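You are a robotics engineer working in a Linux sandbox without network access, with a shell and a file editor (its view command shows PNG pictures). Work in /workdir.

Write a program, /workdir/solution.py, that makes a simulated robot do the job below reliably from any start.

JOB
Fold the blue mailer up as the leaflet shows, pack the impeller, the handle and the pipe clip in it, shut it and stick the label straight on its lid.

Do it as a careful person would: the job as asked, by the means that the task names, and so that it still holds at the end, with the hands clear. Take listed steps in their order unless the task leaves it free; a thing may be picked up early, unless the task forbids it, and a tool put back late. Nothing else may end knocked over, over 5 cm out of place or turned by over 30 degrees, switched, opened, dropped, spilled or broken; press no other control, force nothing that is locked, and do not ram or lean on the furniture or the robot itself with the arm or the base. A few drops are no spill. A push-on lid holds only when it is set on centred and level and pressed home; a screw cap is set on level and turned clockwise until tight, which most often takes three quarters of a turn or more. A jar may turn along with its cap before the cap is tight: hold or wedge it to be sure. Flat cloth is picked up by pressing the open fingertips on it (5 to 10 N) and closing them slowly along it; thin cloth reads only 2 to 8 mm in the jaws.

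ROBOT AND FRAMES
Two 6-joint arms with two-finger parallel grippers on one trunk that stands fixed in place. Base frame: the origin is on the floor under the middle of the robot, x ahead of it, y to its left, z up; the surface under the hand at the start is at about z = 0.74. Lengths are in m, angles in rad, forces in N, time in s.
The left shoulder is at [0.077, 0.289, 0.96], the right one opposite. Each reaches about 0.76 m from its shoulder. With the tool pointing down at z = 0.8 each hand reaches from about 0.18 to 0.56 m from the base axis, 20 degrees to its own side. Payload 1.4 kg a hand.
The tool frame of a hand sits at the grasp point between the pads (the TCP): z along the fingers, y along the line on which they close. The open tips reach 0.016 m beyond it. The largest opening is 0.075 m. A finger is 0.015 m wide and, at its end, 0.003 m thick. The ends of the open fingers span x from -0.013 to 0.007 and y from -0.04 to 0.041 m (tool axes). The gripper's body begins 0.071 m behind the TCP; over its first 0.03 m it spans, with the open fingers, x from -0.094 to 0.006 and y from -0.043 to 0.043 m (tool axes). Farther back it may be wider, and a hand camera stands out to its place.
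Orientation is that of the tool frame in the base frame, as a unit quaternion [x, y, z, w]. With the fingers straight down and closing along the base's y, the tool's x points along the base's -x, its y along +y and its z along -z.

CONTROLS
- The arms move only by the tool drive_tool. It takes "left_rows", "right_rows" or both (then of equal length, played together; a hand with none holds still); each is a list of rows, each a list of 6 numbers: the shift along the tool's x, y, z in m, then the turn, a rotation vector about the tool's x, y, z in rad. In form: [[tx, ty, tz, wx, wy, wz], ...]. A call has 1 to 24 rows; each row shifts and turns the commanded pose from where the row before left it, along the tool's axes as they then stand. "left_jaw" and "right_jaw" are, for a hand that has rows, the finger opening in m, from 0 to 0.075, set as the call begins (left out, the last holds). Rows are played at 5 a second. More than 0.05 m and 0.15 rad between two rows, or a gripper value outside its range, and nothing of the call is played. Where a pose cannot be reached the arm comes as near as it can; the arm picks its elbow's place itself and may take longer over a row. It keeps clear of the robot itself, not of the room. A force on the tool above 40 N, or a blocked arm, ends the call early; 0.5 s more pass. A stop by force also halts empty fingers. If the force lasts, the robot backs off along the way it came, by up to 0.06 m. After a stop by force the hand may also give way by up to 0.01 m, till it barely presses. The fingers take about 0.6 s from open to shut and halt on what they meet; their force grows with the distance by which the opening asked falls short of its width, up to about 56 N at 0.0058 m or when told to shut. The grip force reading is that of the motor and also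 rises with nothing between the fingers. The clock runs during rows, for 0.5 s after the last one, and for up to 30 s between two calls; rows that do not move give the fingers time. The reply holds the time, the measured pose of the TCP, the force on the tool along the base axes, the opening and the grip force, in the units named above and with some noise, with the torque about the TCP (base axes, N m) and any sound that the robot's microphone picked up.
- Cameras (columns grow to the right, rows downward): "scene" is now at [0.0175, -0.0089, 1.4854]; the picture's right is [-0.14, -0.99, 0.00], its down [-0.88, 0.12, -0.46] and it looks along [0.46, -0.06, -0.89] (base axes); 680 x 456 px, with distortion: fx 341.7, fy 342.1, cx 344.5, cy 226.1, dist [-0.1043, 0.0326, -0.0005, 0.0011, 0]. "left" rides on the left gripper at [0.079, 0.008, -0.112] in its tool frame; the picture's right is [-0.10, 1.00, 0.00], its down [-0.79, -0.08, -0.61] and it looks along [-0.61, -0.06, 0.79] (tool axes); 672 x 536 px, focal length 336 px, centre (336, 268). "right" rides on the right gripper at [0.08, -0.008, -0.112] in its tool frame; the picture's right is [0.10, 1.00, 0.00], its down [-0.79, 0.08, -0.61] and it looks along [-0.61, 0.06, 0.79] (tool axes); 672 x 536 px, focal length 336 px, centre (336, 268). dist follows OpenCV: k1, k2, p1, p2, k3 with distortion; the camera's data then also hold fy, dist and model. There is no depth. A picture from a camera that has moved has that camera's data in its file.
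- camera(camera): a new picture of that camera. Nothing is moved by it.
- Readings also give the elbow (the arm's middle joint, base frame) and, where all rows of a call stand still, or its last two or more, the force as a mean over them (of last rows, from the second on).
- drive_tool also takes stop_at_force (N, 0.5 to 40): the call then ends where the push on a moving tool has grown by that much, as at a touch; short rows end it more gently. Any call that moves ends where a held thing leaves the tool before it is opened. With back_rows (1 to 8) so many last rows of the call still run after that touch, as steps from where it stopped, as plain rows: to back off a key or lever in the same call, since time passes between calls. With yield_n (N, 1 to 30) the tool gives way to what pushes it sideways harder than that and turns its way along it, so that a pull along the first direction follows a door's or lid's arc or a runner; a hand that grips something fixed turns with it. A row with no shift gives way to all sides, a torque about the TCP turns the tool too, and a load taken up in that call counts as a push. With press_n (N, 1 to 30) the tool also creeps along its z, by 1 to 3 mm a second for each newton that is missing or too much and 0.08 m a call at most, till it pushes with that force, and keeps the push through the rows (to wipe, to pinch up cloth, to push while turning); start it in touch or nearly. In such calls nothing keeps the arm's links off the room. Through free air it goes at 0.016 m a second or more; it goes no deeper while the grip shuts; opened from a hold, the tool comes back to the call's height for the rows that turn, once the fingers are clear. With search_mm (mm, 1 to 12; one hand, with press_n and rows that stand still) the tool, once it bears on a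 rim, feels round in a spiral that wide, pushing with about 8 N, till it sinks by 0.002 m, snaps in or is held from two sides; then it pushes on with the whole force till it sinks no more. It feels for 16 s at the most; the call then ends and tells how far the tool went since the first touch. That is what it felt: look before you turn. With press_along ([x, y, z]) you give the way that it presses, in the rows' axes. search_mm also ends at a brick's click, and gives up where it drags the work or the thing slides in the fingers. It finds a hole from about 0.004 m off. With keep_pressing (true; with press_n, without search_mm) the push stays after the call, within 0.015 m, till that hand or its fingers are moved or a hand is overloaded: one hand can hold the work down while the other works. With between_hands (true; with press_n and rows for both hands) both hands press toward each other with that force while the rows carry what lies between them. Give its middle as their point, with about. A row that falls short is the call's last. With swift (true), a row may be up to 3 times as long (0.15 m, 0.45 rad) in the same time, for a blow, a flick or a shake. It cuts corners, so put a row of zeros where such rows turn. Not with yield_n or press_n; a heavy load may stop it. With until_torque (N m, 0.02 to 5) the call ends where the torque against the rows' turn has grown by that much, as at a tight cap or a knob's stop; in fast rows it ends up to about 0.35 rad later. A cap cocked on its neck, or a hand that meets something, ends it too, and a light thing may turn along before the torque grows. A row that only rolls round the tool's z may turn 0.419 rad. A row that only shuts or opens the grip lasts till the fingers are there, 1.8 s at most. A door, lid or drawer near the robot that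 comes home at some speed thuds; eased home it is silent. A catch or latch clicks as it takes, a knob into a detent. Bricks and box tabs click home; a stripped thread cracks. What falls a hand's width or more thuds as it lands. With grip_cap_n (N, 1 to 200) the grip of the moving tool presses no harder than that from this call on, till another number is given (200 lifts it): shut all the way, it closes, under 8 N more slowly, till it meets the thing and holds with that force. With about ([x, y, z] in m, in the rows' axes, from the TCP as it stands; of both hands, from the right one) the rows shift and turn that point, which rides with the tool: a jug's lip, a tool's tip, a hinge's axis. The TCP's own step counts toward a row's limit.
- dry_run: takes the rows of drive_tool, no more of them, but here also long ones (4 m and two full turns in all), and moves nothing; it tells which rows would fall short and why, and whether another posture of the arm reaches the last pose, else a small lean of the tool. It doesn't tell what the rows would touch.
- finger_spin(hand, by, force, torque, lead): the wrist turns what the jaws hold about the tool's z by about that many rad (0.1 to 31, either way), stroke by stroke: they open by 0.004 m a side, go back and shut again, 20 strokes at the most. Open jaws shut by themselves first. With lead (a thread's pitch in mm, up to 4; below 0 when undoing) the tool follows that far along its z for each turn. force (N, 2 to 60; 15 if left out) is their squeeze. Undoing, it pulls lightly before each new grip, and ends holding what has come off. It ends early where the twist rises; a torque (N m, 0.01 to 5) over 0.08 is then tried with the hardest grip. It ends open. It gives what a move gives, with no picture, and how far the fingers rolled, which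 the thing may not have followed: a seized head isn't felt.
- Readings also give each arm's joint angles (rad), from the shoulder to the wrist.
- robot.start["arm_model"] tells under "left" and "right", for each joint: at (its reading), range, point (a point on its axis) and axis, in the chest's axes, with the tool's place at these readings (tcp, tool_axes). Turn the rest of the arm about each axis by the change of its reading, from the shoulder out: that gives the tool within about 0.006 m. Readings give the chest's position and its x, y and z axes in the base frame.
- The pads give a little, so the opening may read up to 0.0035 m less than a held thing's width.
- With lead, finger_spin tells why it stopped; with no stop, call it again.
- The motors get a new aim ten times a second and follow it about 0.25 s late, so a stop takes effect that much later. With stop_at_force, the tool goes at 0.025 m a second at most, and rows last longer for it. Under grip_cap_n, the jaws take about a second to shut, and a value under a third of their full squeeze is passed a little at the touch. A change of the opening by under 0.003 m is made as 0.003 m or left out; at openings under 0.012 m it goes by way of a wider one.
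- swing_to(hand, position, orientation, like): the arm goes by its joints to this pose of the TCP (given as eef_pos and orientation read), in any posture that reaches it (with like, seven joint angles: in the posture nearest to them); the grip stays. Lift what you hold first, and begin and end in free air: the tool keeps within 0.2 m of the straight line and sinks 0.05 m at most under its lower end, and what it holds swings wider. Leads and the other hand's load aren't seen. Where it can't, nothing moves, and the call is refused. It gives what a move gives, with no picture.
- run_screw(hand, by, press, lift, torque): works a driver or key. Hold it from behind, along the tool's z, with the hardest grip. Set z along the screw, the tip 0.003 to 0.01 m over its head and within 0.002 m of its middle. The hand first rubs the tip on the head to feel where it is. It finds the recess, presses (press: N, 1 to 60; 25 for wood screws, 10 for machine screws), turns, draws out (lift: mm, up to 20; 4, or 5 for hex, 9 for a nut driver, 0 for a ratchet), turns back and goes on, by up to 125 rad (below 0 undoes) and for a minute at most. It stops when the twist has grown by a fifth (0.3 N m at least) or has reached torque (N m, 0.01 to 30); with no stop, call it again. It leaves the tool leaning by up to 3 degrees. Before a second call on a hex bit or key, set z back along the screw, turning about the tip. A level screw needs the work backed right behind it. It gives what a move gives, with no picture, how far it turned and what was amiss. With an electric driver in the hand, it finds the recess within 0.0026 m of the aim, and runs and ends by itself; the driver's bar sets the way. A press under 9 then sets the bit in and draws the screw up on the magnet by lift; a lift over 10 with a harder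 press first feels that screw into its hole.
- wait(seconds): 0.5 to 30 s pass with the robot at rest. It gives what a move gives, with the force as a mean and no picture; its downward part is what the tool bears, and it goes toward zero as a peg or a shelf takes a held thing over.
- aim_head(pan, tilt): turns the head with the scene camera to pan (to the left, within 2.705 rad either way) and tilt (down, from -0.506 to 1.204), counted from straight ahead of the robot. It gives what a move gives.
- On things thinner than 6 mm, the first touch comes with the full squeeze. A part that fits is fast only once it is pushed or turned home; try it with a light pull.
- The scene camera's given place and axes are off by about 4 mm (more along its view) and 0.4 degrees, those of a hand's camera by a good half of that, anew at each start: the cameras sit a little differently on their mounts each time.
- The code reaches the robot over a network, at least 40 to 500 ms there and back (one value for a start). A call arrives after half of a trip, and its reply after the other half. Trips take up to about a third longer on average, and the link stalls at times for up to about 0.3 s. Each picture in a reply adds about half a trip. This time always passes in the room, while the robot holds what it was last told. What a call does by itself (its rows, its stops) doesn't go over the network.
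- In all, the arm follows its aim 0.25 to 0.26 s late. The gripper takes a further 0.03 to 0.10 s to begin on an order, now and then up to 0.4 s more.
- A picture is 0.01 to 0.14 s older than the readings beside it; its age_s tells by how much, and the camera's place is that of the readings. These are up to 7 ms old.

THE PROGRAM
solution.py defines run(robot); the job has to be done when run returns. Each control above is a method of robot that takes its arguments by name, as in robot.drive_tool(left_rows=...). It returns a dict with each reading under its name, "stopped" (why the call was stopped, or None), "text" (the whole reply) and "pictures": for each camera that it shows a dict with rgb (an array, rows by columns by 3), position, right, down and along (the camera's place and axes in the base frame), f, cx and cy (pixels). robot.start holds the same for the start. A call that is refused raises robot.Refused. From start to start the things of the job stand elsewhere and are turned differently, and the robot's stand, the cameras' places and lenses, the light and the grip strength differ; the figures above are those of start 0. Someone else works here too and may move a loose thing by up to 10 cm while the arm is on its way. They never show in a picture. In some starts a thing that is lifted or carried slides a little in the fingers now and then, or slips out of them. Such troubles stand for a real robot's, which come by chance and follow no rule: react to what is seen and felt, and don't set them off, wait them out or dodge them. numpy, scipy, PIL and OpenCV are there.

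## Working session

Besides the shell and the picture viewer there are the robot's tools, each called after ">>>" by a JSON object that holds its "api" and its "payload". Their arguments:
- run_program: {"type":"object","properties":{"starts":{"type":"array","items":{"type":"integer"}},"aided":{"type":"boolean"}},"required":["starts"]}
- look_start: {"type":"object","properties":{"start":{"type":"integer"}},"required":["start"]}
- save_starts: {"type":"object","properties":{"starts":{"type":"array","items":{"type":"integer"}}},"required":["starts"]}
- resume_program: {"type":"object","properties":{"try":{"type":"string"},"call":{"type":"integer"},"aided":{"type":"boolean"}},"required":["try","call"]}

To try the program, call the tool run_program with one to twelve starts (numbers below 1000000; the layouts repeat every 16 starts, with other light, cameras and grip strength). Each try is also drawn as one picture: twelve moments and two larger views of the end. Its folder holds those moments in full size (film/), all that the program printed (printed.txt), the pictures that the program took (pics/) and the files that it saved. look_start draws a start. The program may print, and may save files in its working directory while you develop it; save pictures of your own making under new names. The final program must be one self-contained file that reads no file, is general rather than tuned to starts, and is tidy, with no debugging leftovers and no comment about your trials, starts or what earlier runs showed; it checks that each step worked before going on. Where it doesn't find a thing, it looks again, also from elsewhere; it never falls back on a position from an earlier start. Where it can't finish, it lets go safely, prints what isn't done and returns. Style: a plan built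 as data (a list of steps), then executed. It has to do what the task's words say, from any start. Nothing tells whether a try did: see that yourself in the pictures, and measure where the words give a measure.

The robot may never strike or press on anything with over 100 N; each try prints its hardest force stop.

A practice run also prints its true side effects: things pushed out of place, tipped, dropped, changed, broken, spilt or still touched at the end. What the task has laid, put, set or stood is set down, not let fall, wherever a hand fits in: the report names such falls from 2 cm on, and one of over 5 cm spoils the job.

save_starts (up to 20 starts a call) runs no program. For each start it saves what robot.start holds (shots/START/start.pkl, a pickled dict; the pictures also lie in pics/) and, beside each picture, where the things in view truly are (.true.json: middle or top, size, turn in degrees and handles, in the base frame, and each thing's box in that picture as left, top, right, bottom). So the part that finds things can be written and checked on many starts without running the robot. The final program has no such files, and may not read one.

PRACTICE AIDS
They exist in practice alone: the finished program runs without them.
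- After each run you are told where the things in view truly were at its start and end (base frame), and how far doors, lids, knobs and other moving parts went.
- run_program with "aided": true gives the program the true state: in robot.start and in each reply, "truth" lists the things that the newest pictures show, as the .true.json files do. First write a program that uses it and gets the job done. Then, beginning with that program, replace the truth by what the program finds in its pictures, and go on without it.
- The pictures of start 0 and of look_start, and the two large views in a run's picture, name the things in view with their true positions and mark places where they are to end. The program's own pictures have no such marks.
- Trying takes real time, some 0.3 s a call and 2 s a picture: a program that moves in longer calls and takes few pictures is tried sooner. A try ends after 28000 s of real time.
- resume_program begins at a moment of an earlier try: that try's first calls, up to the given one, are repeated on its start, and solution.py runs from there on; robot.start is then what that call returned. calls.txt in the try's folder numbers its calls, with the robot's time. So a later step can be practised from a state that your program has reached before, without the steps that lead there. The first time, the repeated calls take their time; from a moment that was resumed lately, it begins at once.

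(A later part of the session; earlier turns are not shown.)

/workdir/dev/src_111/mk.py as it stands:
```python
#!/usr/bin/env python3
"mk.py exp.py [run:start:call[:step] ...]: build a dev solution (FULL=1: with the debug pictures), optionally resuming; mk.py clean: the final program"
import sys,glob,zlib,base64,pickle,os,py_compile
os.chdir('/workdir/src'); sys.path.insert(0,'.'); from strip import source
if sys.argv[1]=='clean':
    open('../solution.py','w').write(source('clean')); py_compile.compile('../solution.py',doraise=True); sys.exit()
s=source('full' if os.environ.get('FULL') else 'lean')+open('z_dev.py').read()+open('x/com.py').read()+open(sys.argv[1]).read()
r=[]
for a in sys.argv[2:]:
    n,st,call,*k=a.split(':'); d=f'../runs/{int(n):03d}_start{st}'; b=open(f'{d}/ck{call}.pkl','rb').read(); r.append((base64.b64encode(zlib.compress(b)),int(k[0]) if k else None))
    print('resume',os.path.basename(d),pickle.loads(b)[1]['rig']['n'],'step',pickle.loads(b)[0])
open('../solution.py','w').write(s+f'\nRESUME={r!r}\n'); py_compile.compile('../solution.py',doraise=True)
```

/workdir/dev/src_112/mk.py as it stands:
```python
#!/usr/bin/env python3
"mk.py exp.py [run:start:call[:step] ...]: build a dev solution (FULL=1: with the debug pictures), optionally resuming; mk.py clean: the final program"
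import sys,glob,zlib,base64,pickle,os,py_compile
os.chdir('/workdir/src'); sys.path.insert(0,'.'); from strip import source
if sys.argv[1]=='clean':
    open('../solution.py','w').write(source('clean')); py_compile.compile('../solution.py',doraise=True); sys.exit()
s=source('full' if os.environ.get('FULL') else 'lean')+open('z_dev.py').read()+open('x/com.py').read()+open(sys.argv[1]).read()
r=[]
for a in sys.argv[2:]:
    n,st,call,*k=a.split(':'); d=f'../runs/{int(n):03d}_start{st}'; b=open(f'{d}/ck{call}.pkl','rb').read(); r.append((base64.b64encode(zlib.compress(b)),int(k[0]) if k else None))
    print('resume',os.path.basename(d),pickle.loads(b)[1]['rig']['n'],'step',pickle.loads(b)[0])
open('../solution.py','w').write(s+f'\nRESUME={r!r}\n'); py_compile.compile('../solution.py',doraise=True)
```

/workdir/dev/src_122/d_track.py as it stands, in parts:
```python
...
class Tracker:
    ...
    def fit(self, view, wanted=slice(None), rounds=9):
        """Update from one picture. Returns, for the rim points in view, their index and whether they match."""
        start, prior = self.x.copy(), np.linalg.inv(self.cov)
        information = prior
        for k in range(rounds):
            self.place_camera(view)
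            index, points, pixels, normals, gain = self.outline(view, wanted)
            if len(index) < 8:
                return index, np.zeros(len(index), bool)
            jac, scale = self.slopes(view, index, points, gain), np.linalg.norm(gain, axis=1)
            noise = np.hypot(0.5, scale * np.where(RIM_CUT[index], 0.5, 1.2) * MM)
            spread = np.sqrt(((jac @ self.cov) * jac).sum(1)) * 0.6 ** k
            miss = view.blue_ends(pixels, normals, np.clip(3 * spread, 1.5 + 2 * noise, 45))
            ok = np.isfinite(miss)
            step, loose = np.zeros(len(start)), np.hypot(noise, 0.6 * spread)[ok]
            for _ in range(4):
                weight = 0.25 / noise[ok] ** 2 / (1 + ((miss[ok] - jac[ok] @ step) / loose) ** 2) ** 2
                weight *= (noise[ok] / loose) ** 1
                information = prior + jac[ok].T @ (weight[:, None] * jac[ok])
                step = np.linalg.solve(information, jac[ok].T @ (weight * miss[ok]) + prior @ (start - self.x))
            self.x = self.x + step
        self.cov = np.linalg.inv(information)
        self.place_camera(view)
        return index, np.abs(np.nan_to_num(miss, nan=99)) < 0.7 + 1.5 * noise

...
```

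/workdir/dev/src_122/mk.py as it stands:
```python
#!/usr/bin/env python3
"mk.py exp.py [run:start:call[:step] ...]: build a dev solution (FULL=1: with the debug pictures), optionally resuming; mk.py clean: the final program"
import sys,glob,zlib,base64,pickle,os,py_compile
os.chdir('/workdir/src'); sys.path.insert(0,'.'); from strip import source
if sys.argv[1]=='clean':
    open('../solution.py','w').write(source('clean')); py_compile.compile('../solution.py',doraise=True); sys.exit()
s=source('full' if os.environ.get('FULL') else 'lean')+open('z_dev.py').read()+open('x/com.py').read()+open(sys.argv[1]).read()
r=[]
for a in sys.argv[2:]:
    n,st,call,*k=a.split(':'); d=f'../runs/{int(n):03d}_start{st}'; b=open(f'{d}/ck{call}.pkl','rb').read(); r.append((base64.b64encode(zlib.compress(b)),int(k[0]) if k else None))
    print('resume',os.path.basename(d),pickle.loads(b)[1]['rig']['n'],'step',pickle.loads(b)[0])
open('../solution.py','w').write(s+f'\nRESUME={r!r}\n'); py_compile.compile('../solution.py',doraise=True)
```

```bash
sed -n 2301,2710p /workdir/solution.py
```

```text
    for tuck in (104, 114, 125):
        lead(*astride_roof(low, tuck), 2.5)
    way = [(lid, *astride_roof(lid, 125)) for lid in (27, 36, 44, 51, 58, 64) if lid > low]
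    down = [(place(roof(rig, lid, 90)[1], pitch, -jaw / 2), jaw) for lid, pitch, jaw in
            ((68, 18, 46), (73, 8, 60), (80, 5, 74), (87, 5, 74), (94, 5, 74), (94, 5, 74))]
    jaw = way[0][2]
    for lid, target, _ in way:
        lead(target, jaw, 2)
        if see(lid, 125) < 118 and lid < 50:
            jaw -= 5
    for target, jaw in down:
        lead(target, jaw, 3.5)
    rig.wait(8)
    rig.move(hand, [raised(arm.tip, 20), raised(arm.tip, 90)], step=8)
    park(rig, hand)
    rig.mailer.expect("tuck", 90, 10)
    rig.mailer.expect("lid", 90, 4)
    rig.mailer.shaken(2, 1)
    rig.mailer.update(rig.picture(OTHER[hand]))
    if not is_shut(rig):
        raise Trouble("the lid doesn't stay shut")


# ---------------------------------------------------------------- the label

LIP = 30.3
LABEL_HOME = pose(np.array([-42.5, -17, LID_TOP]) * MM)
FAR_EDGE = np.array([LABEL_LONG * MM, 0, 0])
COST_OF_RISE = {30: 3 * MM, 45: 4.5 * MM, 60: 6 * MM, 68: 12 * MM}


class Pinch:
    """The right hand's hold on a front corner of the label: which corner, and how the hand comes to it."""

    def __init__(self, corner, skew, flip, rise):
        self.corner, self.rise, self.last_rise = corner, rise, rise
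        self.reach = min(18, 21 * cos(rise))
        self.jaw = min(75, 2 * (self.reach * sin(rise) + 15) / cos(rise))
        self.on_lip = pose((-self.reach * MM, corner * 42 * MM, 0), about("z", skew) @ about("y", 90) @ about("z", 90 * flip))

    def place(self, label, rise, back=0):
        """The fingertips' pose with the label's lip bent up by rise degrees."""
        return label @ pose((LIP * MM, 0, 0), about("y", rise)) @ self.on_lip @ pose((0, 0, -back * MM))

    def lookout(self, label):
        """A pose over the pinch from which the hand's camera sees the whole label."""
        axes = self.place(label, self.rise)[:3, :3]
        return pose(carry(label, FAR_EDGE / 2) + axes @ (0.005, 0.085 * np.sign(axes[2, 1]), -0.06), axes)

    def peel(self, label):
        """The way that prises the corner up and draws the label off sideways."""
        hinge = np.array([0, self.corner * 30 * MM, 0])
        return [self.place(label @ pose(np.array([0, -self.corner * inward, up]) * MM)
                           @ pivot(hinge, (self.corner * roll * DEG, 0, 0)), self.rise)
                for inward, up, roll in ((0, 2, 20), (6, 20, 20), (15, 45, 10), (20, 80, 0))]

    def hull(self, tip):
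        """Corners round the held label, however it droops."""
        lip = tip @ inverse(self.on_lip)
        corners = np.c_[oblong(-LIP - 5, LABEL_LONG - LIP + 5, LABEL_WIDE / 2 + 8), np.zeros(4)] * MM
        return np.vstack([carry(lip @ pose(axes=about("y", bend)), corners) for bend in (-25, 25)])

    def lay(self, home, slope, rise, up=0):
        """The fingertips' pose with the label's far edge at its place, and the label sloping up from it."""
        return self.place(raised(home, up) @ pivot(FAR_EDGE, (0, slope * DEG, 0)), rise - slope)


def plan_pinch(rig, home):
    """The pinch, and the lip's rise on the lid, that leave the right arm most room at both ends."""
    label, options = rig.label.pose, []
    for corner, skew, flip in product((1, -1), (0, -15, 15, -30, -45), (-1, 1)):
        ends = [[], []]
        for rise, cost in COST_OF_RISE.items():
            pinch = Pinch(corner, skew, flip, rise)
            path = [pinch.place(label, rise, 25), pinch.place(label, rise), *pinch.peel(label)]
            room = rig.room("right", path, pinch.jaw, partial(to_feeder, rig))[-1]
            ends[0].append((min(room, 0.012) - cost, rise, pinch))
            path = [pinch.lay(home, rise, rise, 40), pinch.lay(home, 16, rise), pinch.lay(home, 16, rise) @ pose((0, 0, -0.045))]
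            ends[1].append((min(rig.room("right", path, 14)[-1], 0.012) - cost, rise))
        (first, _, pinch), (second, rise) = max(ends[0]), max(ends[1])
        options.append((min(first, second) - abs(skew) * 5e-5 - 0.001 * (corner < 0), len(options), pinch, rise))
    room, _, pinch, rise = max(options)
    if room < -0.02:
        raise Trouble("the right hand can't reach the label")
    pinch.last_rise = rise
    return pinch


def on_feeder(rig, hand, doubt, least):
    """Whether the hand's camera shows the least share of the label's edge, about so many mm from where it was last seen."""
    found, share = fit_sheet(rig.picture(hand), rig.label.pose, LABEL, (doubt, doubt, 0.8 * doubt, 1.5, 1.5, 1 + doubt / 6))
    if share > least:
        rig.label.pose = found
    return share > least


def see_label(rig, hand, doubt):
    if not any(on_feeder(rig, hand, doubt * factor, least) for factor, least in ((1, 0.78), (1.8, 0.78), (1, 0.65))):
        raise Trouble("the label isn't where it was")
    return rig.label.pose


def label_miss(rig, hand, slope):
    """How the label's far edge lies off its place on the lid, as a level move in the base frame or None, and its slope."""
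    view = rig.picture(hand)
    rig.mailer.fit(view)
    meant = rig.mailer.frame @ LABEL_HOME @ pose(FAR_EDGE)
    tilted = meant @ pose(axes=about("y", slope))
    found, share = fit_sheet(view, tilted, oblong(-LABEL_LONG, 0, LABEL_WIDE / 2), (7, 7, 2, 4, 1 + slope / 5, 4))
    across = found[:3, 1]
    level = pose((*found[:2, 3], meant[2, 3]), turn(UP * np.arctan2(-across[0], across[1])))
    return level @ inverse(meant) if share > 0.4 else None, -np.arcsin(found[2, 0]) / DEG


def take_label(rig):
    """Pinch a corner of the label's lip and peel the label off its feeder."""
    hand, arm = "right", rig.arms["right"]
    if rig.pinch or "lid" in rig.mailer.laden:
        return
    step_back(rig)
    fetch(rig)
    find_label(rig)
    pinch, label = plan_pinch(rig, rig.mailer.frame @ LABEL_HOME), rig.label.pose
    is_free = rig.room(hand, [pinch.lookout(label)], pinch.jaw, partial(to_feeder, rig))[-1] > -0.004
    rig.travel(hand, pinch.lookout(label) if is_free else pinch.peel(label)[-1], jaw=pinch.jaw)
    label = see_label(rig, hand, 12)
    rig.move(hand, [raised(pinch.place(label, pinch.rise, 25), 25), pinch.place(label, pinch.rise, 25)], step=12, settle=1)
    label = see_label(rig, hand, 4)
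    rig.move(hand, pinch.place(label, pinch.rise), step=6, settle=4)
    if np.linalg.norm((arm.tip - arm.goal)[:3, 3]) > 5 * MM:
        raise Trouble("the fingers don't get to the label's lip")
    rig.move(hand, arm.goal, jaw=0, rest=6)
    if arm.jaw > 2.5 * MM:
        raise Trouble("the fingers have shut on more than the label")
    for target, pull in zip(pinch.peel(label), (3, 3, 1, 0)):
        rig.move(hand, target, step=4, swing=4, force=pull * UP, loaded=True)
        if (target - arm.tip)[2, 3] > 11 * MM:
            raise Trouble("the label doesn't come off its feeder")
    if on_feeder(rig, hand, 5, 0.65):
        raise Trouble("the label has stayed on its feeder")
    rig.pinch = pinch


def lay_label(rig):
    """Set the label's far edge on the lid, trim its place under the other hand's camera, and lay it down."""
    hand, other, arm, pinch = "right", "left", rig.arms["right"], rig.pinch

    def watch():
        before = rig.mailer.frame
        for camera in (other, hand):
            rig.look(camera, pinch.hull(arm.tip))
        if np.any(np.greater(off_by(before, rig.mailer.frame), (15, 6))):
            raise Trouble("the mailer has been moved")

    if not pinch:
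        return
    rise = pinch.last_rise
    rig.travel(hand, pinch.lay(rig.mailer.frame @ LABEL_HOME, rise + 12, rise, 45), loaded=True)
    rig.travel(other, rig.at(48, 64, LID_TOP + 150, aim(other, 95, 25)), jaw=0)
    watch()
    home = rig.mailer.frame @ LABEL_HOME
    rig.move(hand, [pinch.lay(home, rise + 12, rise, 8), pinch.lay(home, 30, rise, 2)], step=10, settle=1, loaded=True)
    watch()
    rig.move(other, rig.at(24, 28, LID_TOP + 60, aim(other, 95, 25)))
    for _ in range(4):
        miss, _ = label_miss(rig, other, 28)
        if miss is None or np.all(np.less(off_by(miss @ home, home), (2, 1))):
            break
        home = inverse(miss) @ pose((arm.tip - arm.goal)[:3, 3] * (1, 1, 0)) @ home
        rig.move(hand, pinch.lay(home, 30, rise, 2), step=4, swing=2, settle=2, loaded=True)
    rig.move(hand, [pinch.lay(home, slope, rise) for slope in (23, 16)], step=3, settle=1, loaded=True)
    hold(rig, other, 28, -20 + pinch.corner * 25, (95, 25, 0), 12, LID_TOP, over=30)
    rig.pinch = None
    rig.mailer.laden.add("lid")
    rig.move(hand, pose(arm.tip[:3, 3], arm.goal[:3, :3]), jaw=12, rest=4)
    rig.move(hand, [arm.goal @ pose((0, 0, -back * MM)) for back in (15, 45)], step=4, force=[-3 * arm.goal[:3, 2], (0, 0, 0)])
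    let_go(rig, other, 60)
    park(rig, other)
    park(rig, hand)
    if rig.label.search(rig.picture("scene"), rig.label.pose[:2, 3], 0.03, 0.78):
        rig.mailer.laden.remove("lid")
        raise Trouble("the label has stayed on its feeder")


def return_label(rig):
    """Take the held label back to its feeder."""
    pinch, label = rig.pinch, rig.label.pose
    first, *way = pinch.peel(label)[::-1]
    rig.travel("right", first)
    rig.move("right", [*way, pinch.place(label, pinch.rise)], step=6)


def press_label(rig):
    """Dab the label down all over with the open fingertips, from the far edge to the lip, and the lid with it."""
    hand = "left"

    def inspect():
        rig.travel(hand, rig.at(0, 15, LID_TOP + 70, aim(hand, 95, 25)), jaw=75)
        rig.mailer.shaken(3, 1.5)
        miss, slope = label_miss(rig, hand, 0)
        if miss is None:
            raise Trouble("the label doesn't show on the lid")
        return inverse(rig.mailer.frame) @ miss @ rig.mailer.frame @ LABEL_HOME, slope

    def dab(x, y, up):
        return rig.mailer.frame @ label @ pose(np.array([x, y, up]) * MM, aim(hand, 30, 20))

    rig.check_place()
    label, slope = inspect()
    for spots in (list(product((76, 45, 15), (20, 0, -20))), [(15, 10)], [(30, 10)]):
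        rig.move(hand, dab(*spots[0], 50), jaw=38, settle=1)
        rig.mailer.fit(rig.picture(hand))
        for x, y in spots:
            rig.move(hand, dab(x, y, 14), step=12, settle=1)
            rig.move(hand, [dab(x, y, 2), dab(x, y, 0), dab(x, y, 0)], step=4, force=np.outer((0, 4, 8), -UP), rest=4)
            rig.move(hand, [dab(x, y, up) for up in (0, 0, 0, 3, 14)], step=4, force=np.outer((5, 2, 0, 0, 0), -UP))
        rig.move(hand, dab(x, y, 45))
        label, slope = inspect()
        if slope < 0.5:
            break
    park(rig, hand)
    if np.any(np.greater(off_by(label, LABEL_HOME), (15, 5))):
        raise Trouble("the label doesn't lie straight on the lid")
    if slope > 3:
        raise Trouble("the lid doesn't stay down")


# ---------------------------------------------------------------- the plan

def find_mailer(rig):
    """Search the flat blank all over the table."""
    grid = np.arange(0.22, 0.66, 0.06), np.arange(-0.32, 0.2, 0.06), range(0, 360, 30)
    for pan in (0, -0.25, 0.25):
        rig.call("aim_head", pan=pan, tilt=1.08)
        fit = rig.mailer.relocate(rig.picture("scene"), *grid)
        if fit > 0.85 and rig.mailer.update(rig.picture("scene"))[1].sum() > 100:
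            return
    raise Trouble("the mailer is nowhere to be seen")


def find_label(rig):
    """Look for the label with the head's camera, then with the right hand's from several places."""
    if rig.label.search(rig.picture("scene"), (0.38, -0.38), 0.23):
        return
    for x, y in ((0.36, -0.42), (0.36, -0.28), (0.26, -0.36)):
        rig.travel("right", pose((x, y, 0.98), aim("right", 0, 0)), jaw=75)
        if rig.label.search(rig.picture("right"), (x + 0.1, y), (0.2, 0.16)):
            return park(rig, "right")
    raise Trouble("the label is nowhere to be seen")


def look_round(rig):
    for hand in HANDS:
        park(rig, hand)
    find_mailer(rig)
    find_label(rig)
    for part in rig.parts.values():
        find_part(rig, part)


def step_back(rig):
    for hand in HANDS:
        park(rig, hand)
    rig.look("scene")


def left_of_feeder(rig, least, gap):
    """The nearest y, from least on, that is a gap left of the feeder."""
    corners = np.c_[oblong(OVERHANG, OVERHANG + 120, 60), np.zeros(4)] * MM
    return max(least, carry(rig.label.pose, corners)[:, 1].max() + gap)


def lay_out(rig):
    """Square the flat blank to the robot, near enough for both hands."""
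    if rig.mailer.angle("back") < 12:
        shove(rig, 0.325, left_of_feeder(rig, 0.02, 0.26), 0)


def move_on(rig):
    """Make room in front of the blank."""
    if rig.mailer.angle("front") < 40:
        shove(rig, 0.42, left_of_feeder(rig, 0.075, 0.26), 0, (14, 4))


def fetch(rig):
    """Bring the mailer back if it has strayed from its place: by a wall, if one stands free."""
    if rig.home is None or rig.is_home(28, 9):
        return
    if rig.mailer.angle("front") < 40 or rig.mailer.angle("lid") > 30:
        return shove(rig, *rig.home, (18, 6))
    hand = "left" if rig.mailer.x[1] + rig.home[1] > 0.2 else "right"
    take, leave = (grip_wall, let_wall_go) if rig.mailer.angle("tuck") > 35 else (hold_front, let_front_go)
    park(rig, OTHER[hand])
    rig.travel(hand, rig.spot(hand, -70, 150, 170, 80, 15, 10), jaw=40)
    take(rig, hand)
    carry_box(rig, hand, *rig.home)
    leave(rig, hand)
    park(rig, hand)


def make_way(rig):
    """Make room for the right hand between the blank and the feeder."""
    carry_box(rig, "left", 0.41, min(0.23, left_of_feeder(rig, 0.2, 0.385)))


def turn_to_shut(rig):
    """Turn the box so that both hands reach its lid, clear of the feeder."""
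    carry_box(rig, "right", 0.395, left_of_feeder(rig, 0.02, 0.28), 30)


PLAN = [
    ("finding the things", [(look_round,)]),
    *[(f"putting the {name} aside", [(clear_away, name)]) for name in HANDLING],
    ("raising the back wall", [
        (step_back,), (lay_out,), (prise_wing, "left"), (lift_back, "left"), (raise_back, "left")]),
    ("flattening the lid's wing", [(flatten_wing, "left")]),
    ("folding the left side wall", [
        (step_back,), (move_on,), (raise_front, "right"), (hold_front, "right"), (right_back, "left"),
        (fold_ear, "left", "back"), (fold_ear, "left", "front"), (lift_wall, "left", 137, 18), (right_back, "left"),
        (right_front, "right"), (curl_wall, "left"), (wipe_wall, "left"), (lock_wall, "left")]),
    ("folding the right side wall", [
        (hold_wall, "left"), (let_front_go, "right"), (make_way,),
        (fold_ear, "right", "back"), (fold_ear, "right", "front"), (lift_wall, "right", 90, 15),
        (curl_wall, "right"), (wipe_wall, "right"), (lock_wall, "right")]),
    ("setting the box ready", [
        (let_wall_go, "right"), (park, "right"), (hold_wall, "left"), (carry_box, "left", 0.425, 0.06),
        (let_wall_go, "left"), (step_back,)]),
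    *[(f"packing the {name}", [(pack, name)]) for name in HANDLING],
    ("folding the tuck flap and the right wing", [
        (fetch,), (grip_wall, "left"), (fold_tuck, "right"), (fold_wing, "right"), (let_wall_go, "left")]),
    ("folding the left wing", [
        (grip_wall, "right"), (fold_wing, "left"), (park, "left"), (turn_to_shut,), (let_wall_go, "right")]),
    ("shutting the lid", [(pin_box, "right"), (shut_lid, "left"), (unpin_box, "right")]),
    ("laying the label on the lid", [(take_label,), (lay_label,)]),
    ("pressing the label down", [(press_label,)]),
]
TRIES = 5


# ---------------------------------------------------------------- carrying it out

def withdraw(rig, hand):
    """Put back the part that a hand holds, open it and draw it out the way its fingers point."""
    arm = rig.arms[hand]
    if hand == "left" and rig.taken_from is not None:
        put_back(rig)
    if arm.tip[2, 3] < 1.0 and not (hand == "right" and rig.pinch):
        rig.move(hand, arm.tip, jaw=np.clip(arm.jaw / MM + 10, 25, 75), grip_cap_n=200, rest=4)
        rig.move(hand, arm.goal @ pose((0, 0, -0.07)), step=10)
        rig.move(hand, pose((*arm.goal[:2, 3], max(0.97, arm.goal[2, 3])), arm.goal[:3, :3]))


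def stand_clear(rig):
    """Let go safely and take both hands out of the way, the one that holds the mailer last."""
    hands = sorted(HANDS, key=lambda hand: hand == rig.mailer.holder)
    rig.mailer.ride(None)
    for action, hand in product((withdraw, park, Rig.rebase), hands):
        with suppress(Trouble):
            action(rig, hand)


def give_up(rig):
    """Leave nothing in the hands."""
    if rig.pinch:
        with suppress(Trouble):
            return_label(rig)
        rig.pinch = None
        stand_clear(rig)


def take_stock(rig):
    """See afresh where the mailer is and how its panels stand."""
    mailer = rig.mailer
    for name in CREASES:
        if name not in mailer.settled:
            mailer.expect(name, settles(mailer.angle(name)) if mailer.angle(name) > 100 else mailer.angle(name), 6)
    rig.find_again()
    for hand in rig.free_hands if mailer.angle("back") > 12 else ():
        with suppress(Trouble):
            rig.travel(hand, rig.spot(hand, -20, 170, 215, 80, 5, -15), jaw=75)
            rig.look(hand)
            park(rig, hand)


def carry_out(rig, plan):
    """Do the stages in turn. After a trouble, let go, look and take the stage up again."""
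    for done, (purpose, steps) in enumerate(plan):
        for attempt in range(TRIES):
            try:
                if rig.taken_from is not None:
                    raise Trouble("a part is still in the left hand")
                if attempt and done:
                    take_stock(rig)
                    fetch(rig)
                for step, *arguments in steps:
                    step(rig, *arguments)
                break
            except Trouble as trouble:
                print(f"Trouble in {purpose}: {trouble}.")
                stand_clear(rig)
        else:
            give_up(rig)
            return print("Not done: " + "; ".join(purpose for purpose, _ in plan[done:]) + ".")
    print("The mailer is folded, packed, shut and labelled.")


def run(robot):
    carry_out(Rig(robot), PLAN)
```

```bash
cd /workdir/src; sed -i 's|weight \*= (noise\[ok\] / loose) \*\* 1|weight *= noise[ok] / loose|' d_track.py; grep -n "noise\[ok\] / loose" *.py; ./mk.py clean; diff /workdir/solution.py /workdir/dev/clean_122.py; python3 -m py_compile /workdir/solution.py && echo ok; cp /workdir/solution.py /workdir/dev/clean_122.py; rm -rf /workdir/dev/src_122; cp -r /workdir/src /workdir/dev/src_122; df -h /workdir | tail -1
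```

```text
d_track.py:272:                weight *= noise[ok] / loose
642c642
<                 weight *= noise[ok] / loose
---
>                 weight *= (noise[ok] / loose) ** 1
ok
/dev/vda        252G   21G   62G  25% /
```

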